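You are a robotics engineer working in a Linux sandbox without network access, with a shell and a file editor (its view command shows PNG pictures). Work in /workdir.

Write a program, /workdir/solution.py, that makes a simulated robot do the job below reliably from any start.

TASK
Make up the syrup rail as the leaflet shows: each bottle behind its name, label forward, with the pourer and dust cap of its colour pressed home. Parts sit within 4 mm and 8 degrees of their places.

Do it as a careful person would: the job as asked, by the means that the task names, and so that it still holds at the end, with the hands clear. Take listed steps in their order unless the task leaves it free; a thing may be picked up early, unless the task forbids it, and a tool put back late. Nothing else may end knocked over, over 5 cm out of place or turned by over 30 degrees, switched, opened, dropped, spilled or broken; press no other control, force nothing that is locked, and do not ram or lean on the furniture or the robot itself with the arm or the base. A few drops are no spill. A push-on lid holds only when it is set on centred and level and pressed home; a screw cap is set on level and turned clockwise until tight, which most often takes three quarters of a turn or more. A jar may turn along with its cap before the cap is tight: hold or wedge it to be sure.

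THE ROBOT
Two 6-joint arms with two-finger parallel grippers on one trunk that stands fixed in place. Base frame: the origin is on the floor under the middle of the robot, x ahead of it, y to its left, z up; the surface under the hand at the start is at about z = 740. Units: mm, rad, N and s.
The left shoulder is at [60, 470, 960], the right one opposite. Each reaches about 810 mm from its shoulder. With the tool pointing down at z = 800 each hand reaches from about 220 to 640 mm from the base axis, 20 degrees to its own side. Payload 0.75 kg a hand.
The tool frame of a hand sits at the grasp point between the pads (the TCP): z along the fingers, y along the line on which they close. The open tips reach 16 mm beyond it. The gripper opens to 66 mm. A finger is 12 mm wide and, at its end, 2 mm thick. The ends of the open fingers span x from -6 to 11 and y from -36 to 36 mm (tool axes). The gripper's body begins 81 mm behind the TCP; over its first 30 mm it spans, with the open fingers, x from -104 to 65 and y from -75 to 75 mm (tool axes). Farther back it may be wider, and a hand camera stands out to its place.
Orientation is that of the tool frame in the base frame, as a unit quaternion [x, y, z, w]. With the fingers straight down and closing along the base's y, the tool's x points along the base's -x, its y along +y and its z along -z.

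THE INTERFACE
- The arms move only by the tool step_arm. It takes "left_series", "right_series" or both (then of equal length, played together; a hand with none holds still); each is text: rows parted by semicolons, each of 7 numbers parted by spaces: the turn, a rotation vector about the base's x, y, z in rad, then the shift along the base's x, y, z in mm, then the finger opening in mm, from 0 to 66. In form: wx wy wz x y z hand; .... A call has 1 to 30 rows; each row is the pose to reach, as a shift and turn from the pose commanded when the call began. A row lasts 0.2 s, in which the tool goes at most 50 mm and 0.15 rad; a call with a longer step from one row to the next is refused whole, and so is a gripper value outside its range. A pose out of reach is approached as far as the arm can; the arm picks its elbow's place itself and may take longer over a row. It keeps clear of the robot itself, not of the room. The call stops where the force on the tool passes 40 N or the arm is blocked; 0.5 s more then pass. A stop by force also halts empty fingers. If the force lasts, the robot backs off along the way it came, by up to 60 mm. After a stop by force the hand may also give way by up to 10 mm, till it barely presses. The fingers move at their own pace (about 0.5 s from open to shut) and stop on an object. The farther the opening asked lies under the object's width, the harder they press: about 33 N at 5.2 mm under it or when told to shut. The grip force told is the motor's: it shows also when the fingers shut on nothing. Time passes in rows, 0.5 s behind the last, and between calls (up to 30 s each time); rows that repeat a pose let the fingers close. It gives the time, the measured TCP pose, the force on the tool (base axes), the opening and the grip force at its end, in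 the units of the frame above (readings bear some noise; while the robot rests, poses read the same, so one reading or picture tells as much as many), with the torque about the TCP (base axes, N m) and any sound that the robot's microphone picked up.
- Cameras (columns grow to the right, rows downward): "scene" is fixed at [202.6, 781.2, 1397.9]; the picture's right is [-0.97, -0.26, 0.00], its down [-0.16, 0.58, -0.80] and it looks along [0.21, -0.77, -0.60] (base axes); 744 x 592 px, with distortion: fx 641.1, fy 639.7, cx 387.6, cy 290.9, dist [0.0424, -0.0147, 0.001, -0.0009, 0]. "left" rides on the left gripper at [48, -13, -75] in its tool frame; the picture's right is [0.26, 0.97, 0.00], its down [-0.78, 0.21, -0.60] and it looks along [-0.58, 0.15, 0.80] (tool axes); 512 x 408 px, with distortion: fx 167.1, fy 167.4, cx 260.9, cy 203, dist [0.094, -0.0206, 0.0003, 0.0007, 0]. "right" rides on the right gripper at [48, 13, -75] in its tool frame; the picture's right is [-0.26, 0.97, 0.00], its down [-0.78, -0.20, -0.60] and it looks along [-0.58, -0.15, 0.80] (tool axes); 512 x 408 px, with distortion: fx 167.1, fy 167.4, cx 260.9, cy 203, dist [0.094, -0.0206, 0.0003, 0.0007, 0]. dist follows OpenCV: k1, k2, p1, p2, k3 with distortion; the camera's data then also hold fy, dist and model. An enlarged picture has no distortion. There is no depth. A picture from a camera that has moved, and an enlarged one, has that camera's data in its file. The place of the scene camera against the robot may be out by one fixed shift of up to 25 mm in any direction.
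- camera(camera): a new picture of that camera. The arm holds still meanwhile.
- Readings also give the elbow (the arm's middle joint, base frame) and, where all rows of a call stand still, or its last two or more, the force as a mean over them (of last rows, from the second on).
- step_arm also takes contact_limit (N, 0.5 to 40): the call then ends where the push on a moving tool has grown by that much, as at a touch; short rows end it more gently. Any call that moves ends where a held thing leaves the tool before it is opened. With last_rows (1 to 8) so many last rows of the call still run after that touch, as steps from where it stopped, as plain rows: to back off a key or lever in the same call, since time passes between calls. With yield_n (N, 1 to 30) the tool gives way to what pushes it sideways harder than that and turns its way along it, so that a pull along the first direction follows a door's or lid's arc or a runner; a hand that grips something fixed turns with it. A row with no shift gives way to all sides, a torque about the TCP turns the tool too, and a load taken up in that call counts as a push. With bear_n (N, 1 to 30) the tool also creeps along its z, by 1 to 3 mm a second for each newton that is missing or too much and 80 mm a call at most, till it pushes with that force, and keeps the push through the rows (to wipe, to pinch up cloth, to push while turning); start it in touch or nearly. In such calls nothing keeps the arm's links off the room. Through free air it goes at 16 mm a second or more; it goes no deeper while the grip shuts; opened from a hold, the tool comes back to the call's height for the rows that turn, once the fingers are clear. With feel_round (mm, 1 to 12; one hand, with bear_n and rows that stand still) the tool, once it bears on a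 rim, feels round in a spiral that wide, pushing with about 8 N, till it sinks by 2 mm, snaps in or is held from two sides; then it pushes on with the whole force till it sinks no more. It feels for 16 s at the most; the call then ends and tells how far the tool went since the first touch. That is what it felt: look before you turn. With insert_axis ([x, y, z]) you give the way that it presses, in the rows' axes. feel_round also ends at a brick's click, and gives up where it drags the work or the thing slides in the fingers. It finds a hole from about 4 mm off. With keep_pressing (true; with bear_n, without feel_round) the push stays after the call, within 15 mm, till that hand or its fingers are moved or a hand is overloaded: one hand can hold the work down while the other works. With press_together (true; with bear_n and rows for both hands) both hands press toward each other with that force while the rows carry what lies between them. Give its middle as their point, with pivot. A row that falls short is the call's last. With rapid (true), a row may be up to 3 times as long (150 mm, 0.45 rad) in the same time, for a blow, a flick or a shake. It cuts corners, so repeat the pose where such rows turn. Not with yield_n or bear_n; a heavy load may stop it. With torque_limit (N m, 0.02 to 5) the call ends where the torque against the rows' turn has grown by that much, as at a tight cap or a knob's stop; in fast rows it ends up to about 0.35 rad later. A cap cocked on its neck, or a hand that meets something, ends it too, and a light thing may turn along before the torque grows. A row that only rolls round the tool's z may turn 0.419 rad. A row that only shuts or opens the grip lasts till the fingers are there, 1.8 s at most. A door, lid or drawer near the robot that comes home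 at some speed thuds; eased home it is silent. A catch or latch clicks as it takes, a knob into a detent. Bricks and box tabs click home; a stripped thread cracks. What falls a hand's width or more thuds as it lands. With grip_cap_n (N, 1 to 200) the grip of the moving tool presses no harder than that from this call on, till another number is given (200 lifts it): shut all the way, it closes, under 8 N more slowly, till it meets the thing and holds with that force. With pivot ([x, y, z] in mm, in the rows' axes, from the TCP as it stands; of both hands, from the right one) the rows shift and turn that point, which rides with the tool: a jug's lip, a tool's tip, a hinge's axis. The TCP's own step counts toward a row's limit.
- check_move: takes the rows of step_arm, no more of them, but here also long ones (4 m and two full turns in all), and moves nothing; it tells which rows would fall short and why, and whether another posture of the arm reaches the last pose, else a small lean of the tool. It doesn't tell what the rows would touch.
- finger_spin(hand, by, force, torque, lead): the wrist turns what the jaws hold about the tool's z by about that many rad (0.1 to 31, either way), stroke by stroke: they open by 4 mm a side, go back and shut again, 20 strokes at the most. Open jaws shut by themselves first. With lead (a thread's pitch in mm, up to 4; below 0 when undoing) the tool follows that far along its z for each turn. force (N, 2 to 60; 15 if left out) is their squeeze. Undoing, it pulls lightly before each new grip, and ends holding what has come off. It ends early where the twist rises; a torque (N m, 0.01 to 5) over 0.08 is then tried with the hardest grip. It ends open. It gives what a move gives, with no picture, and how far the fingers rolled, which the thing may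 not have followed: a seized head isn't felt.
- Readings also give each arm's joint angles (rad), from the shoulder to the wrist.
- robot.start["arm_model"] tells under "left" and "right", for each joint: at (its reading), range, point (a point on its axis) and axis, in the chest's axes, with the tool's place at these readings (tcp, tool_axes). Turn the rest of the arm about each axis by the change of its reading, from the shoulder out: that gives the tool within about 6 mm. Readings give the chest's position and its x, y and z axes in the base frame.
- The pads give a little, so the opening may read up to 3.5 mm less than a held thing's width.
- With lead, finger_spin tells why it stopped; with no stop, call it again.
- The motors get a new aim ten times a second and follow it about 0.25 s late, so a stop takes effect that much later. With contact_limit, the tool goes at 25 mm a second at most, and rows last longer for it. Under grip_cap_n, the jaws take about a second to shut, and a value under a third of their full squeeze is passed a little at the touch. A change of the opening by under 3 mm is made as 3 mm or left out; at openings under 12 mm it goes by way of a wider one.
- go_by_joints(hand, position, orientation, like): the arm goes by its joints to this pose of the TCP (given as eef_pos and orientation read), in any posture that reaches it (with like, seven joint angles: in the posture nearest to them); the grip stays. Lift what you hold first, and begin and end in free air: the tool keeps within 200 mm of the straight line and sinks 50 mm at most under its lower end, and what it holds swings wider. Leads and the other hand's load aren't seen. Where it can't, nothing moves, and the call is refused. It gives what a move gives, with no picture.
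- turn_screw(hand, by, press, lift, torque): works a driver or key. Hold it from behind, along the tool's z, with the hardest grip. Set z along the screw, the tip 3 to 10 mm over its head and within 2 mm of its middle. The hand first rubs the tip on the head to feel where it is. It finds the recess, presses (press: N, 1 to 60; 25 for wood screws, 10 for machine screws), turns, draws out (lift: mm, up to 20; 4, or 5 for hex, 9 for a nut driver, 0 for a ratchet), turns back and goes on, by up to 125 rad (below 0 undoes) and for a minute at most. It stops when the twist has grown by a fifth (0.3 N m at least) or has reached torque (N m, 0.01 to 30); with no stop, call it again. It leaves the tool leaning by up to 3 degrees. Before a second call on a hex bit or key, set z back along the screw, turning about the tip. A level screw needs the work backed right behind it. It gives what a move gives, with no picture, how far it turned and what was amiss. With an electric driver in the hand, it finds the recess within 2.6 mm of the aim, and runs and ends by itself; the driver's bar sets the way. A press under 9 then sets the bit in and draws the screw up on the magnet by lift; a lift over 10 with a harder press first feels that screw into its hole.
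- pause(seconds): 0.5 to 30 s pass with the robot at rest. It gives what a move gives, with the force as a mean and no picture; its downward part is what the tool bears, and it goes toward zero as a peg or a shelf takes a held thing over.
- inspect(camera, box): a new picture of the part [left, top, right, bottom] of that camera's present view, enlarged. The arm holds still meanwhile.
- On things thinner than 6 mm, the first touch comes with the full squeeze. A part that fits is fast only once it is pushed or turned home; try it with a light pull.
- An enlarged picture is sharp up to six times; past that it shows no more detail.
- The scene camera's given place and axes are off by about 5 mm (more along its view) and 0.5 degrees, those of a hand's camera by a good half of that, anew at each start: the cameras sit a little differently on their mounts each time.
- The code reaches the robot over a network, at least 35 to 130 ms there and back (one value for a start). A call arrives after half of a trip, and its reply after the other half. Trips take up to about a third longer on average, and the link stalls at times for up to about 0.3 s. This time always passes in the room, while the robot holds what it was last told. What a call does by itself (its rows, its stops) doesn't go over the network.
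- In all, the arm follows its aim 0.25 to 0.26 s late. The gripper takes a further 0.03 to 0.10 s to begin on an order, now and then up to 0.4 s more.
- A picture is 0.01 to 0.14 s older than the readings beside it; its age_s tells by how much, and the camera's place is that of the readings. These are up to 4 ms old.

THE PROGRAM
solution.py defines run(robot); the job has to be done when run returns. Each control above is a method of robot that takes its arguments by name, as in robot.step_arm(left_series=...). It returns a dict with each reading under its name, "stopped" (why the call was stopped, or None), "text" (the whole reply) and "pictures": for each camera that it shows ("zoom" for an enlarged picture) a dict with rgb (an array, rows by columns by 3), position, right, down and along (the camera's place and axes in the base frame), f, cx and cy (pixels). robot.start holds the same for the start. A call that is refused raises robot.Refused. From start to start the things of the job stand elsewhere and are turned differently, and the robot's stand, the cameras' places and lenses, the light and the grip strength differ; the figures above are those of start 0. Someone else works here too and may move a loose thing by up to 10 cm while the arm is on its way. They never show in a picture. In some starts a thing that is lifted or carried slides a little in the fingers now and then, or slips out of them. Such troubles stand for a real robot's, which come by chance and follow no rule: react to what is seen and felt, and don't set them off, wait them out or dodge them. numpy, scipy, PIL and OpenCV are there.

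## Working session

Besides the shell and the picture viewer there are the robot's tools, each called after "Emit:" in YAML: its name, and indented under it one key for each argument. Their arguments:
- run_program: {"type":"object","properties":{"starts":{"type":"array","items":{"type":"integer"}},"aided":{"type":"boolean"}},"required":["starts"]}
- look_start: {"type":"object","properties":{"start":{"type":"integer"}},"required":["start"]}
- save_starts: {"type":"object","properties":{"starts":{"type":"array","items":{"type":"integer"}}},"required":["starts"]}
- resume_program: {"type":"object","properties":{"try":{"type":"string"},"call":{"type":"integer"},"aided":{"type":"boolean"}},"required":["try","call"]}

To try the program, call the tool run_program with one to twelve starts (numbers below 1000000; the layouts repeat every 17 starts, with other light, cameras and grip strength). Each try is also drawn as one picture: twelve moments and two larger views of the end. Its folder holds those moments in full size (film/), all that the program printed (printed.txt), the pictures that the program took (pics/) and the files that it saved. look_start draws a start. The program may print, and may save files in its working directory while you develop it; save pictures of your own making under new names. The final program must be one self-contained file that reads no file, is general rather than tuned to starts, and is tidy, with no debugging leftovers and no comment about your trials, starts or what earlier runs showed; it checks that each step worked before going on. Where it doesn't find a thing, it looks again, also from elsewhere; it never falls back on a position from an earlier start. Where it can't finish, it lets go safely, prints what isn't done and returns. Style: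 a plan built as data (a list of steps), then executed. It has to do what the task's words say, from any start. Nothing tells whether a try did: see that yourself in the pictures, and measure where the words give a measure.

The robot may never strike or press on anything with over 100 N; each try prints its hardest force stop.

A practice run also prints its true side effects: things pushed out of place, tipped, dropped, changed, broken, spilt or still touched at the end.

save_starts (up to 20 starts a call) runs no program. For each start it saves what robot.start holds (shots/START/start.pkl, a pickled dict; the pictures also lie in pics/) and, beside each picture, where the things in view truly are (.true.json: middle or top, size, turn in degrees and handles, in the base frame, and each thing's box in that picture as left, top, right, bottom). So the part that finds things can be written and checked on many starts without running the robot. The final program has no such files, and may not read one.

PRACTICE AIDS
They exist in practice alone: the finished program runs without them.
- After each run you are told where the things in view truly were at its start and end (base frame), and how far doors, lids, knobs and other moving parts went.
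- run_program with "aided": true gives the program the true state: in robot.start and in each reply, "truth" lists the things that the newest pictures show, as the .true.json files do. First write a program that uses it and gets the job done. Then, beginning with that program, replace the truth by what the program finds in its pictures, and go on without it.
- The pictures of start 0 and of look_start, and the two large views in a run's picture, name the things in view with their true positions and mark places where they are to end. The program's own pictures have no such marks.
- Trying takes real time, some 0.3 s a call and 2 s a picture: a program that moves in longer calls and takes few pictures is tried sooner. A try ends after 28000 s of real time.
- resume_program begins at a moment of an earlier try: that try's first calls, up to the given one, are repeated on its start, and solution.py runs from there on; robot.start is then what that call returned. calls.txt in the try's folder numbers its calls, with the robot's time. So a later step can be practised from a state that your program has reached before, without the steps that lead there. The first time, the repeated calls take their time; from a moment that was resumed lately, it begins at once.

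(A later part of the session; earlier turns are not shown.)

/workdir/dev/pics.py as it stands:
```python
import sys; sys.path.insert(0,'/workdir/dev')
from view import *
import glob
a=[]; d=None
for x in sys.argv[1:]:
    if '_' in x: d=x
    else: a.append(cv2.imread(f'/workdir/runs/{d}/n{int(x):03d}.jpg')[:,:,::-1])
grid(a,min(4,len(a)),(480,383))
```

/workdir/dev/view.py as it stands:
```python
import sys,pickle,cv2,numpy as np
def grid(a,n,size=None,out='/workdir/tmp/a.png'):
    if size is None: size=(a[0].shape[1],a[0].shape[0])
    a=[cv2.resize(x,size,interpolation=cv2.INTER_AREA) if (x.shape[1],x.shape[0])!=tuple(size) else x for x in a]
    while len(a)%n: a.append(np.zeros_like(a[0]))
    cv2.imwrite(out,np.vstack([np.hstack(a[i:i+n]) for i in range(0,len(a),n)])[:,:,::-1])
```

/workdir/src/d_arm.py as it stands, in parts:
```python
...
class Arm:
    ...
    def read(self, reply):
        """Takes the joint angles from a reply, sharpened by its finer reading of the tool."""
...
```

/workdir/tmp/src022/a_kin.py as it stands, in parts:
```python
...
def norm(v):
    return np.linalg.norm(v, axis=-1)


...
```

Emit:
run_program:
  starts: [2,4,6,8,9,10,11,13,14,16]
  aided: true

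```text
start 2: the program ran to its end; ended at 1276 s after 733 calls; force stops 1, the hardest at 40 N; side effects: none; picture: runs/024_start2/film.png
truly, at the start (base frame, mm): bottle rail middle [538.0, -28.0, 756.0], turned -85.0 degrees; mint bottle middle [454.0, -421.0, 810.0], turned -11.0 degrees; honey bottle middle [595.0, 218.0, 810.0], turned -39.0 degrees; berry bottle middle [672.0, -301.0, 810.0], turned -125.0 degrees; violet bottle middle [433.0, 332.0, 810.0], turned -90.0 degrees; orgeat bottle middle [501.0, 254.0, 810.0], turned -4.0 degrees; green pourer middle [389.0, -235.0, 779.0], turned -95.0 degrees; green dust cap middle [449.0, 80.0, 756.0], turned -93.0 degrees; yellow pourer middle [402.0, -85.0, 779.0], turned -95.0 degrees; yellow dust cap middle [407.0, 279.0, 756.0], turned -83.0 degrees; red pourer middle [384.0, -284.0, 779.0], turned -95.0 degrees; red dust cap middle [429.0, -3.0, 756.0], turned -89.0 degrees; purple pourer middle [398.0, -135.0, 779.0], turned -95.0 degrees; purple dust cap middle [428.0, 210.0, 748.0], turned -111.0 degrees; blue pourer middle [393.0, -185.0, 779.0], turned -95.0 degrees; blue dust cap middle [438.0, 137.0, 756.0], turned -124.0 degrees
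truly, at the end (base frame, mm): bottle rail middle [538.0, -28.0, 756.0], turned -85.0 degrees; mint bottle middle [526.0, 119.0, 820.0], turned -86.0 degrees; honey bottle middle [532.0, 46.0, 820.0], turned -85.0 degrees; berry bottle middle [538.0, -28.0, 820.0], turned -85.0 degrees; violet bottle middle [544.0, -101.0, 820.0], turned -86.0 degrees; orgeat bottle middle [551.0, -176.0, 820.0], turned -86.0 degrees; green pourer middle [526.0, 119.0, 904.0], turned -41.0 degrees; green dust cap middle [526.0, 119.0, 926.0], turned -107.0 degrees; yellow pourer middle [532.0, 46.0, 904.0], turned -70.0 degrees; yellow dust cap middle [532.0, 46.0, 926.0], turned 28.0 degrees; red pourer middle [538.0, -28.0, 904.0], turned 171.0 degrees; red dust cap middle [538.0, -28.0, 926.0], turned -68.0 degrees; purple pourer middle [544.0, -101.0, 904.0], turned 168.0 degrees; purple dust cap middle [544.0, -101.0, 926.0], turned 151.0 degrees; blue pourer middle [551.0, -176.0, 904.0], turned -131.0 degrees; blue dust cap middle [551.0, -176.0, 926.0], turned -133.0 degrees
Done: find the rail and measure the arms
Done: stand each bottle behind its name
Done: press the pourers into the bottles
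Trouble: the green dust cap is not where it was.
Done: press the dust caps onto the pourers
Done: look the rail over
Done: take the hands clear

start 4: the program ran to its end; ended at 1181 s after 672 calls; force stops 0; side effects: none; picture: runs/024_start4/film.png
truly, at the start (base frame, mm): bottle rail middle [504.0, -25.0, 756.0], turned -104.0 degrees; mint bottle middle [469.0, -435.0, 810.0], turned -133.0 degrees; honey bottle middle [679.0, 207.0, 810.0], turned -129.0 degrees; berry bottle middle [525.0, -338.0, 810.0], turned -104.0 degrees; violet bottle middle [618.0, 321.0, 810.0], turned -53.0 degrees; orgeat bottle middle [458.0, 254.0, 810.0], turned 122.0 degrees; green pourer middle [373.0, -270.0, 779.0], turned -93.0 degrees; green dust cap middle [327.0, 123.0, 756.0], turned -66.0 degrees; yellow pourer middle [380.0, -120.0, 779.0], turned -93.0 degrees; yellow dust cap middle [395.0, 260.0, 756.0], turned -119.0 degrees; red pourer middle [370.0, -320.0, 779.0], turned -93.0 degrees; red dust cap middle [380.0, 21.0, 748.0], turned -115.0 degrees; purple pourer middle [378.0, -170.0, 779.0], turned -93.0 degrees; purple dust cap middle [392.0, 181.0, 756.0], turned -84.0 degrees; blue pourer middle [375.0, -220.0, 779.0], turned -93.0 degrees; blue dust cap middle [387.0, 113.0, 756.0], turned -108.0 degrees
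truly, at the end (base frame, mm): bottle rail middle [505.0, -25.0, 756.0], turned -104.0 degrees; honey bottle middle [523.0, 46.0, 820.0], turned -106.0 degrees; berry bottle middle [504.0, -25.0, 820.0], turned -103.0 degrees; violet bottle middle [486.0, -97.0, 820.0], turned -103.0 degrees; orgeat bottle middle [468.0, -168.0, 820.0], turned -104.0 degrees; green dust cap middle [541.0, 119.0, 926.0], turned 13.0 degrees; yellow pourer middle [523.0, 46.0, 904.0], turned -73.0 degrees; yellow dust cap middle [523.0, 46.0, 926.0], turned 137.0 degrees; red pourer middle [504.0, -25.0, 904.0], turned 47.0 degrees; red dust cap middle [504.0, -25.0, 926.0], turned 147.0 degrees; purple pourer middle [486.0, -97.0, 904.0], turned -104.0 degrees; purple dust cap middle [486.0, -97.0, 926.0], turned -22.0 degrees; blue pourer middle [468.0, -168.0, 904.0], turned -120.0 degrees; blue dust cap middle [468.0, -168.0, 926.0], turned -169.0 degrees; rubber seal middle [405.0, 765.0, 755.0], turned -90.0 degrees; pourer block middle [374.0, -217.0, 749.0], turned -94.0 degrees
Done: find the rail and measure the arms
Done: stand each bottle behind its name
Done: press the pourers into the bottles
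Done: press the dust caps onto the pourers
Done: look the rail over
Done: take the hands clear

start 6: the program ran to its end; ended at 1214 s after 690 calls; force stops 0; side effects: none; picture: runs/024_start6/film.png
truly, at the start (base frame, mm): bottle rail middle [531.0, 25.0, 756.0], turned -91.0 degrees; mint bottle middle [598.0, -368.0, 810.0], turned -22.0 degrees; honey bottle middle [642.0, 211.0, 810.0], turned -135.0 degrees; berry bottle middle [462.0, -306.0, 810.0], turned -116.0 degrees; violet bottle middle [552.0, 290.0, 810.0], turned -61.0 degrees; orgeat bottle middle [435.0, 318.0, 810.0], turned -92.0 degrees; green pourer middle [371.0, -143.0, 779.0], turned -79.0 degrees; green dust cap middle [334.0, 193.0, 748.0], turned -138.0 degrees; yellow pourer middle [342.0, 4.0, 779.0], turned -79.0 degrees; yellow dust cap middle [330.0, 324.0, 756.0], turned -124.0 degrees; red pourer middle [381.0, -192.0, 779.0], turned -79.0 degrees; red dust cap middle [332.0, 93.0, 748.0], turned 170.0 degrees; purple pourer middle [352.0, -45.0, 779.0], turned -79.0 degrees; purple dust cap middle [376.0, 257.0, 748.0], turned -148.0 degrees; blue pourer middle [362.0, -94.0, 779.0], turned -79.0 degrees; blue dust cap middle [378.0, 104.0, 756.0], turned -65.0 degrees
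truly, at the end (base frame, mm): bottle rail middle [531.0, 25.0, 756.0], turned -91.0 degrees; mint bottle middle [534.0, 172.0, 820.0], turned -91.0 degrees; honey bottle middle [532.0, 100.0, 820.0], turned -89.0 degrees; berry bottle middle [531.0, 26.0, 820.0], turned -92.0 degrees; violet bottle middle [529.0, -49.0, 820.0], turned -92.0 degrees; orgeat bottle middle [529.0, -123.0, 820.0], turned -91.0 degrees; green pourer middle [534.0, 172.0, 904.0], turned -74.0 degrees; green dust cap middle [534.0, 172.0, 926.0], turned -130.0 degrees; yellow pourer middle [532.0, 100.0, 904.0], turned -46.0 degrees; yellow dust cap middle [532.0, 100.0, 926.0], turned -159.0 degrees; red pourer middle [531.0, 26.0, 904.0], turned -1.0 degrees; red dust cap middle [531.0, 26.0, 926.0], turned -159.0 degrees; purple pourer middle [529.0, -49.0, 904.0], turned -152.0 degrees; purple dust cap middle [529.0, -49.0, 926.0], turned 169.0 degrees; blue pourer middle [529.0, -123.0, 904.0], turned -135.0 degrees; blue dust cap middle [529.0, -123.0, 926.0], turned -80.0 degrees
Done: find the rail and measure the arms
Done: stand each bottle behind its name
Done: press the pourers into the bottles
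Trouble: the yellow dust cap is not where it was.
Trying another place, because the red pourer is not where it was.
Done: press the dust caps onto the pourers
Done: look the rail over
Done: take the hands clear

start 8: the program ran to its end; ended at 1229 s after 695 calls; force stops 0; side effects: none; picture: runs/024_start8/film.png
truly, at the start (base frame, mm): bottle rail middle [516.0, -143.0, 756.0], turned -87.0 degrees; mint bottle middle [523.0, -475.0, 810.0], turned -85.0 degrees; honey bottle middle [688.0, 113.0, 810.0], turned -97.0 degrees; berry bottle middle [616.0, -424.0, 810.0], turned -36.0 degrees; violet bottle middle [567.0, 236.0, 810.0], turned -78.0 degrees; orgeat bottle middle [606.0, 123.0, 810.0], turned -72.0 degrees; green pourer middle [411.0, -398.0, 779.0], turned -84.0 degrees; green dust cap middle [498.0, 109.0, 748.0], turned 45.0 degrees; yellow pourer middle [396.0, -248.0, 779.0], turned -84.0 degrees; yellow dust cap middle [466.0, 184.0, 748.0], turned 33.0 degrees; red pourer middle [416.0, -447.0, 779.0], turned -84.0 degrees; red dust cap middle [375.0, -72.0, 756.0], turned -78.0 degrees; purple pourer middle [401.0, -298.0, 779.0], turned -84.0 degrees; purple dust cap middle [437.0, 105.0, 756.0], turned -79.0 degrees; blue pourer middle [406.0, -348.0, 779.0], turned -84.0 degrees; blue dust cap middle [433.0, -127.0, 756.0], turned -71.0 degrees
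truly, at the end (base frame, mm): bottle rail middle [516.0, -143.0, 756.0], turned -87.0 degrees; mint bottle middle [509.0, 5.0, 820.0], turned -85.0 degrees; honey bottle middle [512.0, -70.0, 820.0], turned -88.0 degrees; berry bottle middle [516.0, -143.0, 820.0], turned -87.0 degrees; violet bottle middle [520.0, -217.0, 820.0], turned -87.0 degrees; orgeat bottle middle [524.0, -292.0, 820.0], turned -88.0 degrees; green pourer middle [509.0, 5.0, 904.0], turned 18.0 degrees; green dust cap middle [509.0, 5.0, 926.0], turned 89.0 degrees; yellow pourer middle [512.0, -70.0, 904.0], turned 47.0 degrees; yellow dust cap middle [512.0, -70.0, 926.0], turned 159.0 degrees; red pourer middle [516.0, -143.0, 904.0], turned 18.0 degrees; red dust cap middle [516.0, -143.0, 926.0], turned -90.0 degrees; purple pourer middle [520.0, -217.0, 904.0], turned 47.0 degrees; purple dust cap middle [520.0, -217.0, 926.0], turned -78.0 degrees; blue pourer middle [524.0, -292.0, 904.0], turned 31.0 degrees; blue dust cap middle [524.0, -292.0, 926.0], turned -57.0 degrees
Done: find the rail and measure the arms
Done: stand each bottle behind its name
Done: press the pourers into the bottles
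Trying another place, because the yellow pourer is not where it was.
Done: press the dust caps onto the pourers
Done: look the rail over
Done: take the hands clear

start 9: the program ran to its end; ended at 1329 s after 754 calls; force stops 0; side effects: none; picture: runs/024_start9/film.png
truly, at the start (base frame, mm): bottle rail middle [591.0, -103.0, 756.0], turned -94.0 degrees; mint bottle middle [579.0, -443.0, 810.0], turned 143.0 degrees; honey bottle middle [582.0, 164.0, 810.0], turned -38.0 degrees; berry bottle middle [656.0, -352.0, 810.0], turned -130.0 degrees; violet bottle middle [569.0, 256.0, 810.0], turned 77.0 degrees; orgeat bottle middle [494.0, 80.0, 810.0], turned 171.0 degrees; green pourer middle [445.0, -261.0, 779.0], turned -108.0 degrees; green dust cap middle [459.0, 1.0, 748.0], turned -59.0 degrees; yellow pourer middle [491.0, -118.0, 779.0], turned -108.0 degrees; yellow dust cap middle [457.0, 265.0, 756.0], turned -74.0 degrees; red pourer middle [429.0, -308.0, 779.0], turned -108.0 degrees; red dust cap middle [405.0, -48.0, 748.0], turned -174.0 degrees; purple pourer middle [475.0, -166.0, 779.0], turned -108.0 degrees; purple dust cap middle [401.0, 190.0, 756.0], turned -102.0 degrees; blue pourer middle [460.0, -213.0, 779.0], turned -108.0 degrees; blue dust cap middle [451.0, -46.0, 756.0], turned -79.0 degrees
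truly, at the end (base frame, mm): bottle rail middle [591.0, -102.0, 756.0], turned -94.0 degrees; mint bottle middle [601.0, 44.0, 820.0], turned -94.0 degrees; honey bottle middle [596.0, -29.0, 820.0], turned -93.0 degrees; berry bottle middle [591.0, -102.0, 820.0], turned -96.0 degrees; violet bottle middle [587.0, -176.0, 820.0], turned -95.0 degrees; orgeat bottle middle [582.0, -250.0, 820.0], turned -93.0 degrees; green pourer middle [601.0, 44.0, 904.0], turned -19.0 degrees; green dust cap middle [601.0, 44.0, 926.0], turned -169.0 degrees; yellow pourer middle [596.0, -29.0, 904.0], turned -78.0 degrees; yellow dust cap middle [596.0, -29.0, 926.0], turned 14.0 degrees; red pourer middle [591.0, -102.0, 904.0], turned 147.0 degrees; red dust cap middle [591.0, -102.0, 926.0], turned -164.0 degrees; purple pourer middle [587.0, -176.0, 904.0], turned -156.0 degrees; purple dust cap middle [587.0, -176.0, 926.0], turned -136.0 degrees; blue pourer middle [582.0, -250.0, 904.0], turned -139.0 degrees; blue dust cap middle [582.0, -250.0, 926.0], turned -81.0 degrees
Done: find the rail and measure the arms
Done: stand each bottle behind its name
Done: press the pourers into the bottles
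Trouble: the red dust cap is not where it was.
Done: press the dust caps onto the pourers
Done: look the rail over
Done: take the hands clear

start 10: the program ran to its end; ended at 1152 s after 644 calls; force stops 0; side effects: none; picture: runs/024_start10/film.png
truly, at the start (base frame, mm): bottle rail middle [470.0, -75.0, 756.0], turned -105.0 degrees; mint bottle middle [399.0, -478.0, 810.0], turned -61.0 degrees; honey bottle middle [544.0, 194.0, 810.0], turned 76.0 degrees; berry bottle middle [516.0, -370.0, 810.0], turned 97.0 degrees; violet bottle middle [390.0, 274.0, 810.0], turned -35.0 degrees; orgeat bottle middle [410.0, 181.0, 810.0], turned -87.0 degrees; green pourer middle [330.0, -339.0, 779.0], turned -83.0 degrees; green dust cap middle [275.0, 103.0, 756.0], turned -64.0 degrees; yellow pourer middle [317.0, -103.0, 753.0], turned 149.0 degrees; yellow dust cap middle [344.0, 110.0, 756.0], turned -85.0 degrees; red pourer middle [336.0, -388.0, 779.0], turned -83.0 degrees; red dust cap middle [273.0, -29.0, 756.0], turned -65.0 degrees; purple pourer middle [318.0, -240.0, 779.0], turned -83.0 degrees; purple dust cap middle [271.0, 167.0, 756.0], turned -99.0 degrees; blue pourer middle [324.0, -289.0, 779.0], turned -83.0 degrees; blue dust cap middle [322.0, -33.0, 756.0], turned -88.0 degrees
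truly, at the end (base frame, mm): bottle rail middle [470.0, -75.0, 756.0], turned -105.0 degrees; mint bottle middle [508.0, 69.0, 820.0], turned -103.0 degrees; honey bottle middle [489.0, -3.0, 820.0], turned -102.0 degrees; berry bottle middle [471.0, -74.0, 820.0], turned -104.0 degrees; violet bottle middle [452.0, -146.0, 820.0], turned -104.0 degrees; orgeat bottle middle [433.0, -218.0, 820.0], turned -105.0 degrees; green pourer middle [508.0, 69.0, 904.0], turned 31.0 degrees; green dust cap middle [508.0, 69.0, 926.0], turned -4.0 degrees; yellow pourer middle [489.0, -3.0, 904.0], turned -179.0 degrees; yellow dust cap middle [489.0, -3.0, 926.0], turned -100.0 degrees; red pourer middle [471.0, -74.0, 904.0], turned 31.0 degrees; red dust cap middle [471.0, -74.0, 926.0], turned -110.0 degrees; purple pourer middle [452.0, -146.0, 904.0], turned 44.0 degrees; purple dust cap middle [452.0, -146.0, 926.0], turned -176.0 degrees; blue pourer middle [433.0, -218.0, 904.0], turned 31.0 degrees; blue dust cap middle [433.0, -218.0, 926.0], turned -74.0 degrees
Done: find the rail and measure the arms
Done: stand each bottle behind its name
Done: press the pourers into the bottles
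Done: press the dust caps onto the pourers
Done: look the rail over
Done: take the hands clear

start 11: the program ran to its end; ended at 1067 s after 630 calls; force stops 0; side effects: none; picture: runs/024_start11/film.png
truly, at the start (base frame, mm): bottle rail middle [479.0, -95.0, 756.0], turned -95.0 degrees; mint bottle middle [475.0, -383.0, 810.0], turned 49.0 degrees; honey bottle middle [602.0, 166.0, 810.0], turned -97.0 degrees; berry bottle middle [596.0, -293.0, 810.0], turned -107.0 degrees; violet bottle middle [499.0, 282.0, 810.0], turned -86.0 degrees; orgeat bottle middle [484.0, 183.0, 810.0], turned -105.0 degrees; green pourer middle [373.0, -287.0, 779.0], turned -90.0 degrees; green dust cap middle [334.0, 116.0, 748.0], turned 82.0 degrees; yellow pourer middle [373.0, -137.0, 779.0], turned -90.0 degrees; yellow dust cap middle [374.0, 110.0, 756.0], turned -108.0 degrees; red pourer middle [373.0, -337.0, 779.0], turned -90.0 degrees; red dust cap middle [385.0, -37.0, 748.0], turned 61.0 degrees; purple pourer middle [373.0, -187.0, 779.0], turned -90.0 degrees; purple dust cap middle [380.0, 178.0, 756.0], turned -93.0 degrees; blue pourer middle [373.0, -237.0, 779.0], turned -90.0 degrees; blue dust cap middle [336.0, -57.0, 756.0], turned -79.0 degrees
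truly, at the end (base frame, mm): bottle rail middle [479.0, -95.0, 756.0], turned -95.0 degrees; mint bottle middle [490.0, 53.0, 820.0], turned -94.0 degrees; honey bottle middle [485.0, -22.0, 820.0], turned -92.0 degrees; berry bottle middle [479.0, -95.0, 820.0], turned -96.0 degrees; violet bottle middle [472.0, -169.0, 820.0], turned -93.0 degrees; orgeat bottle middle [467.0, -242.0, 820.0], turned -96.0 degrees; green pourer middle [490.0, 53.0, 904.0], turned -18.0 degrees; green dust cap middle [490.0, 53.0, 926.0], turned 73.0 degrees; yellow pourer middle [485.0, -22.0, 904.0], turned -3.0 degrees; yellow dust cap middle [485.0, -22.0, 926.0], turned -156.0 degrees; red pourer middle [479.0, -95.0, 904.0], turned -125.0 degrees; red dust cap middle [479.0, -95.0, 926.0], turned 160.0 degrees; purple pourer middle [472.0, -169.0, 904.0], turned 12.0 degrees; purple dust cap middle [472.0, -169.0, 926.0], turned -126.0 degrees; blue pourer middle [467.0, -242.0, 904.0], turned -140.0 degrees; blue dust cap middle [467.0, -242.0, 926.0], turned -111.0 degrees
Done: find the rail and measure the arms
Done: stand each bottle behind its name
Done: press the pourers into the bottles
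Done: press the dust caps onto the pourers
Done: look the rail over
Done: take the hands clear

start 13: the program ran to its end; ended at 1328 s after 785 calls; force stops 0; side effects: none; picture: runs/024_start13/film.png
truly, at the start (base frame, mm): bottle rail middle [575.0, -92.0, 756.0], turned -91.0 degrees; mint bottle middle [522.0, -412.0, 810.0], turned 37.0 degrees; honey bottle middle [589.0, 171.0, 810.0], turned -150.0 degrees; berry bottle middle [609.0, -370.0, 810.0], turned -129.0 degrees; violet bottle middle [437.0, 318.0, 810.0], turned 28.0 degrees; orgeat bottle middle [484.0, 221.0, 810.0], turned -62.0 degrees; green pourer middle [412.0, -344.0, 779.0], turned -102.0 degrees; green dust cap middle [501.0, 113.0, 756.0], turned -100.0 degrees; yellow pourer middle [451.0, -99.0, 753.0], turned 165.0 degrees; yellow dust cap middle [442.0, 111.0, 748.0], turned 4.0 degrees; red pourer middle [402.0, -393.0, 779.0], turned -102.0 degrees; red dust cap middle [419.0, -28.0, 748.0], turned 28.0 degrees; purple pourer middle [432.0, -246.0, 779.0], turned -102.0 degrees; purple dust cap middle [506.0, 56.0, 756.0], turned -119.0 degrees; blue pourer middle [422.0, -295.0, 779.0], turned -102.0 degrees; blue dust cap middle [466.0, -33.0, 756.0], turned -86.0 degrees
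truly, at the end (base frame, mm): bottle rail middle [575.0, -92.0, 756.0], turned -91.0 degrees; mint bottle middle [578.0, 56.0, 820.0], turned -90.0 degrees; honey bottle middle [576.0, -18.0, 820.0], turned -92.0 degrees; berry bottle middle [575.0, -92.0, 820.0], turned -91.0 degrees; violet bottle middle [573.0, -167.0, 820.0], turned -92.0 degrees; orgeat bottle middle [572.0, -240.0, 820.0], turned -92.0 degrees; green pourer middle [578.0, 56.0, 904.0], turned -29.0 degrees; green dust cap middle [578.0, 56.0, 926.0], turned -54.0 degrees; yellow pourer middle [576.0, -18.0, 904.0], turned -169.0 degrees; yellow dust cap middle [576.0, -18.0, 926.0], turned 142.0 degrees; red pourer middle [575.0, -92.0, 904.0], turned 165.0 degrees; red dust cap middle [575.0, -92.0, 926.0], turned 164.0 degrees; purple pourer middle [573.0, -167.0, 904.0], turned -17.0 degrees; purple dust cap middle [573.0, -167.0, 926.0], turned -136.0 degrees; blue pourer middle [572.0, -240.0, 904.0], turned -139.0 degrees; blue dust cap middle [572.0, -240.0, 926.0], turned -135.0 degrees
Done: find the rail and measure the arms
Done: stand each bottle behind its name
Done: press the pourers into the bottles
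Trying another place, because the yellow dust cap does not go into its place.
Done: press the dust caps onto the pourers
Done: look the rail over
Done: take the hands clear

start 14: the program ran to its end; ended at 1112 s after 645 calls; force stops 0; side effects: none; picture: runs/024_start14/film.png
truly, at the start (base frame, mm): bottle rail middle [543.0, -104.0, 756.0], turned -87.0 degrees; mint bottle middle [448.0, -452.0, 810.0], turned -42.0 degrees; honey bottle middle [551.0, 155.0, 810.0], turned 58.0 degrees; berry bottle middle [629.0, -355.0, 810.0], turned -126.0 degrees; violet bottle middle [454.0, 314.0, 810.0], turned -60.0 degrees; orgeat bottle middle [429.0, 113.0, 810.0], turned 162.0 degrees; green pourer middle [424.0, -303.0, 779.0], turned -95.0 degrees; green dust cap middle [325.0, -27.0, 756.0], turned -88.0 degrees; yellow pourer middle [436.0, -154.0, 779.0], turned -95.0 degrees; yellow dust cap middle [446.0, 200.0, 756.0], turned -124.0 degrees; red pourer middle [420.0, -353.0, 779.0], turned -95.0 degrees; red dust cap middle [364.0, -84.0, 756.0], turned -107.0 degrees; purple pourer middle [432.0, -204.0, 779.0], turned -95.0 degrees; purple dust cap middle [424.0, 37.0, 748.0], turned 53.0 degrees; blue pourer middle [428.0, -253.0, 779.0], turned -95.0 degrees; blue dust cap middle [450.0, -58.0, 756.0], turned -80.0 degrees
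truly, at the end (base frame, mm): bottle rail middle [543.0, -104.0, 756.0], turned -88.0 degrees; mint bottle middle [536.0, 45.0, 820.0], turned -87.0 degrees; honey bottle middle [539.0, -30.0, 820.0], turned -89.0 degrees; berry bottle middle [543.0, -104.0, 820.0], turned -88.0 degrees; violet bottle middle [545.0, -178.0, 820.0], turned -87.0 degrees; orgeat bottle middle [550.0, -252.0, 820.0], turned -88.0 degrees; green pourer middle [536.0, 45.0, 904.0], turned 3.0 degrees; green dust cap middle [536.0, 45.0, 926.0], turned -40.0 degrees; yellow pourer middle [539.0, -30.0, 904.0], turned -28.0 degrees; yellow dust cap middle [539.0, -30.0, 926.0], turned -47.0 degrees; red pourer middle [543.0, -104.0, 904.0], turned 18.0 degrees; red dust cap middle [543.0, -104.0, 926.0], turned -163.0 degrees; purple pourer middle [545.0, -178.0, 904.0], turned -133.0 degrees; purple dust cap middle [545.0, -178.0, 926.0], turned 135.0 degrees; blue pourer middle [550.0, -252.0, 904.0], turned -148.0 degrees; blue dust cap middle [550.0, -252.0, 926.0], turned -92.0 degrees
Done: find the rail and measure the arms
Done: stand each bottle behind its name
Done: press the pourers into the bottles
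Done: press the dust caps onto the pourers
Done: look the rail over
Done: take the hands clear

start 16: the program ran to its end; ended at 1092 s after 620 calls; force stops 0; side effects: none; picture: runs/024_start16/film.png
truly, at the start (base frame, mm): bottle rail middle [458.0, -50.0, 756.0], turned -80.0 degrees; mint bottle middle [434.0, -306.0, 810.0], turned -157.0 degrees; honey bottle middle [632.0, 170.0, 810.0], turned -152.0 degrees; berry bottle middle [520.0, -339.0, 810.0], turned -127.0 degrees; violet bottle middle [463.0, 334.0, 810.0], turned -78.0 degrees; orgeat bottle middle [401.0, 214.0, 810.0], turned -146.0 degrees; green pourer middle [338.0, -302.0, 779.0], turned -90.0 degrees; green dust cap middle [286.0, 148.0, 756.0], turned -94.0 degrees; yellow pourer middle [338.0, -152.0, 779.0], turned -90.0 degrees; yellow dust cap middle [280.0, 280.0, 756.0], turned -56.0 degrees; red pourer middle [338.0, -352.0, 779.0], turned -90.0 degrees; red dust cap middle [282.0, -7.0, 756.0], turned -92.0 degrees; purple pourer middle [338.0, -202.0, 779.0], turned -90.0 degrees; purple dust cap middle [359.0, 286.0, 748.0], turned 117.0 degrees; blue pourer middle [338.0, -252.0, 779.0], turned -90.0 degrees; blue dust cap middle [330.0, 31.0, 748.0], turned -164.0 degrees
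truly, at the end (base frame, mm): bottle rail middle [458.0, -50.0, 756.0], turned -80.0 degrees; mint bottle middle [431.0, 95.0, 820.0], turned -80.0 degrees; honey bottle middle [445.0, 22.0, 820.0], turned -79.0 degrees; berry bottle middle [458.0, -49.0, 820.0], turned -79.0 degrees; violet bottle middle [471.0, -123.0, 820.0], turned -83.0 degrees; orgeat bottle middle [484.0, -195.0, 820.0], turned -81.0 degrees; yellow pourer middle [445.0, 22.0, 904.0], turned 41.0 degrees; red pourer middle [458.0, -49.0, 904.0], turned 27.0 degrees; red dust cap middle [458.0, -49.0, 926.0], turned -141.0 degrees; purple pourer middle [471.0, -123.0, 904.0], turned -126.0 degrees; purple dust cap middle [471.0, -123.0, 926.0], turned 180.0 degrees; blue pourer middle [484.0, -195.0, 904.0], turned 40.0 degrees; blue dust cap middle [484.0, -195.0, 926.0], turned -84.0 degrees; pourer block middle [336.0, -252.0, 749.0], turned -90.0 degrees; rubber seal middle [355.0, 765.0, 755.0], turned -90.0 degrees; water globe middle [500.0, 770.0, 795.0], turned -90.0 degrees
Done: find the rail and measure the arms
Done: stand each bottle behind its name
Done: press the pourers into the bottles
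Trying another place, because the purple pourer is not where it was.
Done: press the dust caps onto the pourers
Done: look the rail over
Done: take the hands clear
```

```bash
cd /workdir; python3 dev/verdict.py 024; cat > dev/hist.py <<'E'
import sys,glob,pickle,re,numpy as np
# things that moved while no leg was on them
for d in sorted(glob.glob(f'/workdir/runs/{sys.argv[1]}_start*'),key=lambda d:int(d.split('start')[1])):
    H=pickle.load(open(d+'/keep.pkl','rb'))[6]; L=open(d+'/log.txt').read()
    grips=[(float(t),n) for t,n in re.findall(r'(\d+) grip (\w+ [a-z ]+?) (?:left|right)',L)]
    legs=[float(t) for t in re.findall(r'(\d+) LEG',L)]+[1e9]
    last={}
    for t,n,c,y in H:
        if n in last:
            t0,c0,y0=last[n]; m=np.linalg.norm(np.subtract(c,c0)); dy=abs((y-y0+180)%360-180)
            held=any(g==n and gt-8<=t and t0<=min(l for l in legs if l>gt)+1 and t<min(l for l in legs if l>gt)+3 for gt,g in grips)
            if not held and (m>2.5 or (dy>1.5 and 'bottle' in n)): print(d.split('/')[-1],round(t),n,np.int_(c0),np.int_(c),y0,y)
        last[n]=(t,c,y)
E
python3 dev/hist.py 024 | head -30; grep -h "REPLY stop" runs/024_*/log.txt | cut -c1-140
```

```text
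024_start2 yaw [-1, 0, 0, -1, -1] ok snaps 10 legs 22 enterfail 1 slid 0 gone 0 trouble 1 [('1276', '1280')]
024_start4 yaw [0, -2, 1, 1, 0] ok snaps 10 legs 19 enterfail 3 slid 3 gone 0 trouble 0 [('1181', '1247')]
024_start6 yaw [0, 2, -1, -1, 0] ok snaps 10 legs 20 enterfail 4 slid 1 gone 0 trouble 2 [('1214', '1268')]
024_start8 yaw [2, -1, 0, 0, -1] ok snaps 10 legs 19 enterfail 5 slid 0 gone 0 trouble 1 [('1229', '1251')]
024_start9 yaw [0, 1, -2, -1, 1] ok snaps 10 legs 21 enterfail 7 slid 1 gone 0 trouble 1 [('1329', '1344')]
024_start10 yaw [2, 3, 1, 1, 0] ok snaps 10 legs 18 enterfail 3 slid 0 gone 0 trouble 0 [('1152', '1197')]
024_start11 yaw [1, 3, -1, 2, -1] ok snaps 10 legs 19 enterfail 1 slid 0 gone 0 trouble 0 [('1066', '1155')]
024_start13 yaw [1, -1, 0, -1, -1] ok snaps 10 legs 19 enterfail 12 slid 1 gone 0 trouble 1 [('1328', '1360')]
024_start14 yaw [1, -1, 0, 1, 0] ok snaps 10 legs 19 enterfail 2 slid 2 gone 0 trouble 0 [('1112', '1192')]
024_start16 yaw [0, 1, 1, -3, -1] ok snaps 10 legs 18 enterfail 1 slid 0 gone 0 trouble 1 [('1092', '1171')]
024_start2 977 green dust cap [449  80 756] [403 142 756] -93.0 -95.0
024_start6 786 yellow dust cap [330 324 756] [343 264 756] -124.0 -126.0
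024_start6 786 yellow dust cap [343 264 756] [343 261 756] -126.0 -126.0
024_start9 1047 red dust cap [405 -48 748] [465 -46 748] -174.0 94.0
024_start13 942 mint bottle [579  55 820] [577  57 820] -90.0 -90.0
024_start13 942 green pourer [579  55 904] [576  58 905] -29.0 -29.0
024_start13 1186 yellow pourer [576 -18 904] [574 -16 904] -169.0 -169.0
024_start13 1188 yellow pourer [574 -16 904] [576 -18 904] -169.0 -169.0
1149 REPLY stopped in row 3 (right hand): the force on the tool passed its limit at 40 N (the reading  
```

```bash
cd /workdir && for s in 6 8 16; do dev/lg 024_start$s -B3 "TROUBLE the .*P is not" | grep -E "target|held"; done; dev/lg 024_start2 "^114[0-9]" | cut -c1-80; cat > dev/enter.py <<'E'
import sys,glob,re,numpy as np
R={}
for d in sorted(glob.glob(f'/workdir/runs/{sys.argv[1]}_start*'),key=lambda d:int(d.split('start')[1])):
    k=0
    for l in open(d+'/log.txt'):
        w=l.split()
        if len(w)<2: continue
        if w[1]=='LEG': kind=w[3]; name=w[2]; pitch=w[-2]
        if w[1]=='stop': k=0
        if w[1]=='TRUE': v=[float(x) for x in re.findall(r'-?\d+\.?\d*',l)[1:]]; t=w[0]
        if w[1]=='enter':
            z=float(re.findall(r'-?\d+\.?\d*',l)[3]); 
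            R.setdefault(kind,[]).append((d.split('start')[1],t,name,pitch,k,np.hypot(*v[:2]),np.hypot(*v[2:4]),z>-3.5,v[:2])); k+=1
for kind,r in R.items():
    f=[x for x in r if x[4]==0]
    print(kind,len(f),'first-try fails',sum(x[7] for x in f),'true off pct',np.percentile([x[5] for x in f],[50,90,100]).round(1),'arm',np.percentile([x[6] for x in f],[50,90,100]).round(1))
    if len(sys.argv)>2: print('  ','; '.join(f"s{x[0]}@{x[1]} p{x[3]} k{x[4]} {x[5]:.1f}" for x in r if x[7]))
E
python3 dev/enter.py 024 v
```

```text
1113 held redC 0.92 0.63 [2.3 0.1 11.1] [0. 0. 0.] #139
1113 target redP 0.51 0.59 [4.9 1.1 6.4] #140
1061 held yellowC 1.0 0.63 [4.5 0.1 12.4] [0. 0. 0.] #138
1061 target yellowP 0.45 0.66 [8.1 -3.8 2.2] #139
922 held purpleC 1.0 0.63 [2.6 0. 10.3] [0. 0.1 0.] #118
922 target purpleP 0.31 0.5 [5. 0.1 5.2] #119
1140 press 8 [0.5 -0.5 -0.5] [6. 5.9 16.8] 
1141 press 11 [0.5 -0.7 -0.3] [-1.7 0. 15.] 
1142 press 14 [0.4 -0.8 -0.4] [2.8 3.3 21.7] 
1143 press 17 [0.4 -1. -0.5] [-2.4 -2. 21.5] 
1144 press 20 [0.6 -0.8 -0.5] [6.5 6.3 29.4] 
1145 press 23 [0.4 -1.1 -0.7] [9.2 8.6 29.] 
1146 press 26 [-0.3 -1.5 -3.1] [3.6 3.4 28.3] 
1148 press 29 [-0.9 -1.7 -4.2] [5.5 4.4 32.4] 
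1149 REPLY stopped in row 3 (right hand): the force on the tool passed its limit
1149 press 32 [-0.9 -1.3 -3.7] [-0.1 0.1 1.7] 
bottle 52 first-try fails 14 true off pct [1.2 3.5 4.5] arm [1.  1.7 3.6]
   s2@517 p0.5 k0 3.2; s4@510 p0.5 k0 1.0; s6@436 p0.75 k0 1.0; s6@450 p0.75 k1 1.6; s8@249 p0.5 k0 1.2; s8@351 p0.5 k0 2.8; s8@500 p0.5 k0 1.9; s9@377 p0.5 k0 2.2; s9@487 p0.75 k0 0.8; s9@584 p0.75 k0 2.2; s9@605 p0.75 k1 2.8; s10@344 p0.5 k0 3.5; s10@411 p0.5 k0 4.5; s10@564 p0.5 k0 2.3; s14@331 p0.5 k0 0.9; s14@343 p0.5 k1 0.1; s16@399 p0.5 k0 4.0
pourer 52 first-try fails 6 true off pct [  1.    2.  100.6] arm [0.5 1.2 1.9]
   s4@731 p0 k0 1.0; s8@721 p0.5 k0 2.2; s8@738 p0.5 k1 2.2; s9@754 p0.75 k0 1.0; s9@870 p1.2 k0 1.0; s9@884 p1.2 k1 2.2; s13@564 p0.25 k0 1.0; s13@575 p0.25 k1 2.0; s13@795 p1.2 k0 1.0; s13@814 p1.2 k1 1.4
dust 52 first-try fails 6 true off pct [1.2 2.2 4.1] arm [0.5 1.4 2.2]
   s4@1126 p1.57 k0 4.1; s6@967 p1.05 k0 1.0; s6@1108 p1.57 k0 3.0; s11@867 p1.05 k0 2.0; s13@1052 p1.57 k0 2.2; s13@1070 p1.57 k1 3.2; s13@1082 p1.57 k2 3.2; s13@1096 p1.57 k3 8.2; s13@1113 p1.57 k4 8.9; s13@1126 p1.57 k5 5.0; s13@1232 p1.57 k0 3.6; s13@1250 p1.57 k1 2.2
```

```bash
cd /workdir && dev/lg 024_start13 "^(10[3-9]|11[0-3])[0-9] (target|TRUE|enter)" | cut -c1-70| head -14; dev/lg 024_start2 "^11(3[4-9]|5[0-9]) " | cut -c1-80; n=$(dev/lg 024_start13 "^10[4-9][0-9] target" | sed 's/.*#//' | head -3 | tr '\n' ' '); python3 dev/pics.py 024_start6 140 024_start8 139 024_start16 119 024_start13 $n
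```

```text
1042 target yellowP 0.75 0.53 [5.2 -1.1 3.8] #136
1045 target yellowP 0.59 0.72 [0.1 0.4 0.5] #137
1052 TRUE [2. -1.] arm [-0.3 -0.6] 
1056 enter [0.4 0.3 -1.1] [-3. 3.8 8.] 
1057 target yellowP 0.57 0.53 [2.7 -0.3 1.8] #139
1066 target yellowP 0.68 0.71 [-2.7 -0.2 -2.1] #140
1070 TRUE [3. -1.] arm [-0. 0.4] 
1074 enter [0.3 0.3 -0.8] [-3.2 3.6 8.] 
1075 target yellowP 0.58 0.55 [6.5 -0.9 0.7] #142
1079 target yellowP 0.72 0.72 [-3.8 0.8 -0.8] #143
1082 TRUE [3. -1.] arm [-0.3 -0.3] 
1085 enter [-0.1 -0.3 -0.7] [-6.8 8.4 10.6] 
1086 target yellowP 0.57 0.54 [2.8 -0.8 0.6] #145
1090 target yellowP 0.81 0.68 [-3.3 0.9 -0.6] #146
1138 grip purpleC right 0.5 14.0 [-0.1 0.5 0.8] 
1152 sits purpleC 0.96 0.79 [1. -0.3 -0.4] True #140
1152 LEG blueC left 0.25 10.7 
```

View /workdir/tmp/a.png

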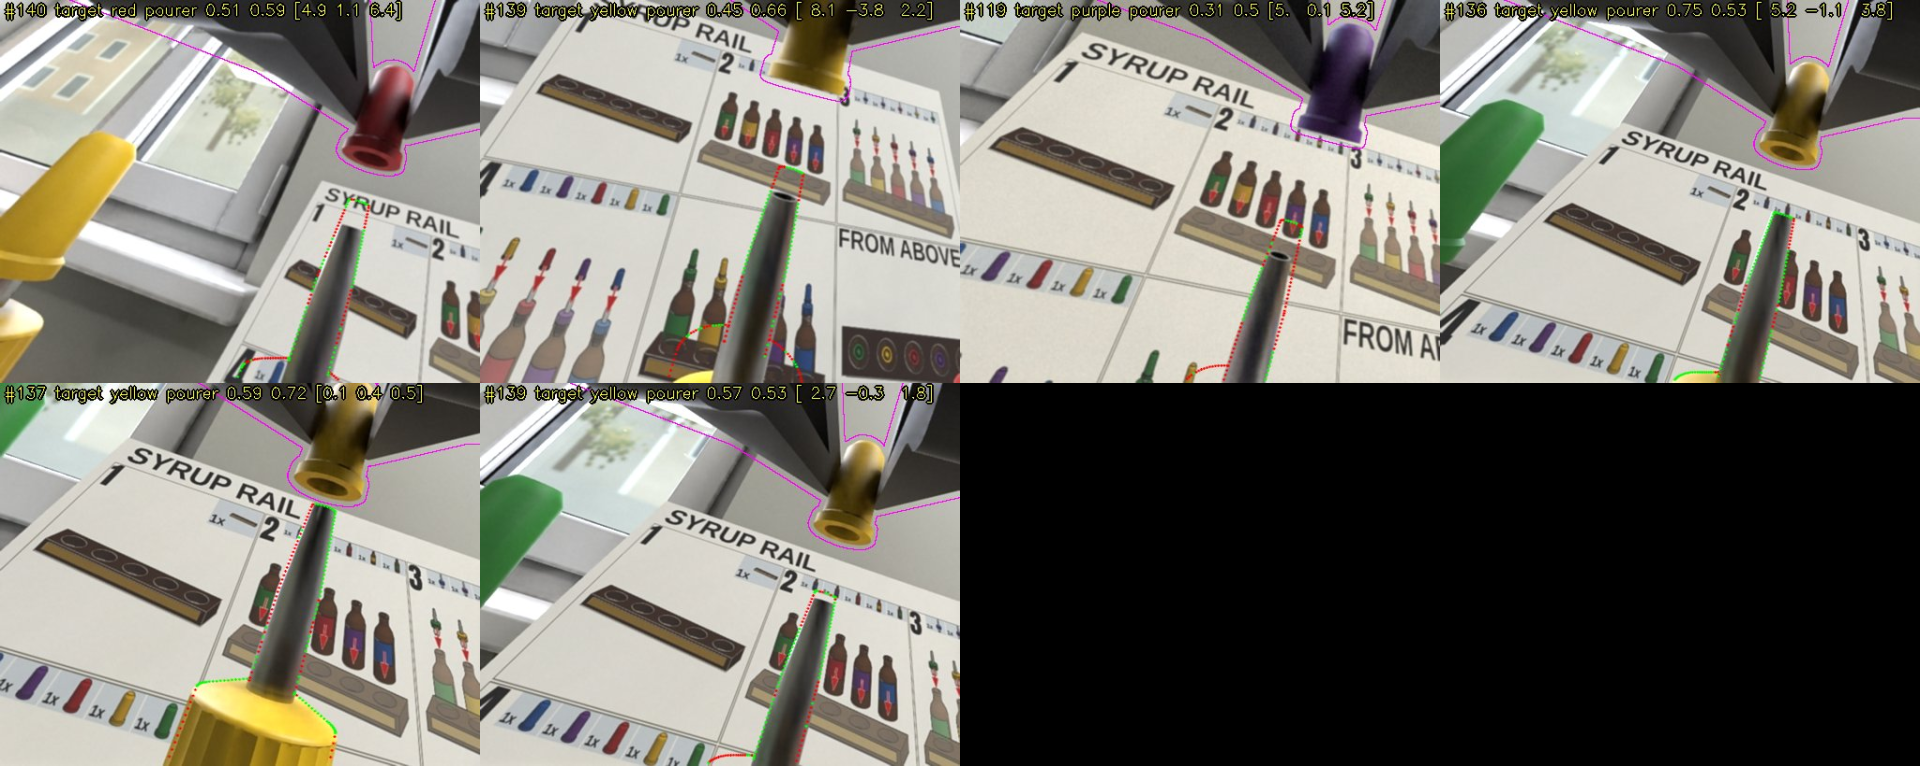

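```bash
cd /workdir && grep -E "^(110[0-9]|111[0-9]|112[0-9]|1149) (LEG|down|enter|press|sits|REPLY|TRUE)" runs/024_start2/log.txt | grep -v "REPLY  {}" | sed -E 's/ +/ /g' | cut -c1-200; cat > dev/snap.py <<'E'
import sys,glob,re
for d in sorted(glob.glob(f'/workdir/runs/{sys.argv[1]}_start*'),key=lambda d:int(d.split('start')[1])):
    o=[]; last=None
    for l in open(d+'/log.txt'):
        w=l.split()
        if len(w)>2 and w[1]=='press': last=w[2]+('' if 'snap' in l else '?')+'/'+str(round(float(re.findall(r'-?\d+\.?\d*',l)[7])))
        if len(w)>2 and w[1]=='sits' and last: o.append(last); last=None
    print(d.split('start')[1],*o)
E
python3 dev/snap.py 024
```

```text
1100 enter [ 0.3 0.2 -21.7] [-6.2 10.2 3.3] 
1101 down [ 1.3 -1.6 2.8] [ 5.5 -5.6 -1.9] 
1102 press 8 [ 1.1 -0.7 0.3] [ 0.5 1.3 10.5] 
1104 press 11 [ 0.8 -0.3 0.2] [ 9.3 -13.6 14.5] 
1105 press 14 [0.4 0.3 0.1] [ 4.5 -4.4 16.2] 
1106 REPLY snap 
1106 press 17 [ 0.3 0.5 -0.7] [ 7. -9.1 18.7] snap 
1111 sits purple dust cap 0.86 0.5 [ 0.1 0.1 -0.2] True #136
1111 LEG purple dust cap right 0.5 7.0 
1149 REPLY stopped in row 3 (right hand): the force on the tool passed its limit at 40 N (the reading 
1149 press 32 [-0.9 -1.3 -3.7] [-0.1 0.1 1.7] 
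2 17/25 23/28 17/23 20/26 17/20 17/18 23/28 8/18 17/19 32?/2 8/18
4 14/22 20/29 14/19 20/24 11/16 11/19 14/19 8/12 14/19 20/22
6 17/21 8/12 20/27 14/20 11/15 17/24 11/16 23/27 17/22 14/19
8 20/26 20/27 20/24 17/26 17/23 17/22 14/18 14/19 14/21 23/24
9 11/18 14/20 17/22 17/23 23/25 14/17 20/23 17/20 17/18 11/15
10 14/22 20/22 17/25 17/19 17/20 17/22 14/24 11/17 14/18 11/17
11 14/22 14/18 11/17 14/17 14/20 11/20 11/15 23/27 11/13 14/17
13 14/18 20/24 20/23 11/14 23/25 20/25 11/16 17/20 14/15 23/22
14 20/24 20/28 20/27 20/26 20/24 14/14 23/30 17/18 17/21 17/21
16 11/14 20/23 14/20 14/16 17/20 11/16 14/17 11/15 20/22 17/19
```

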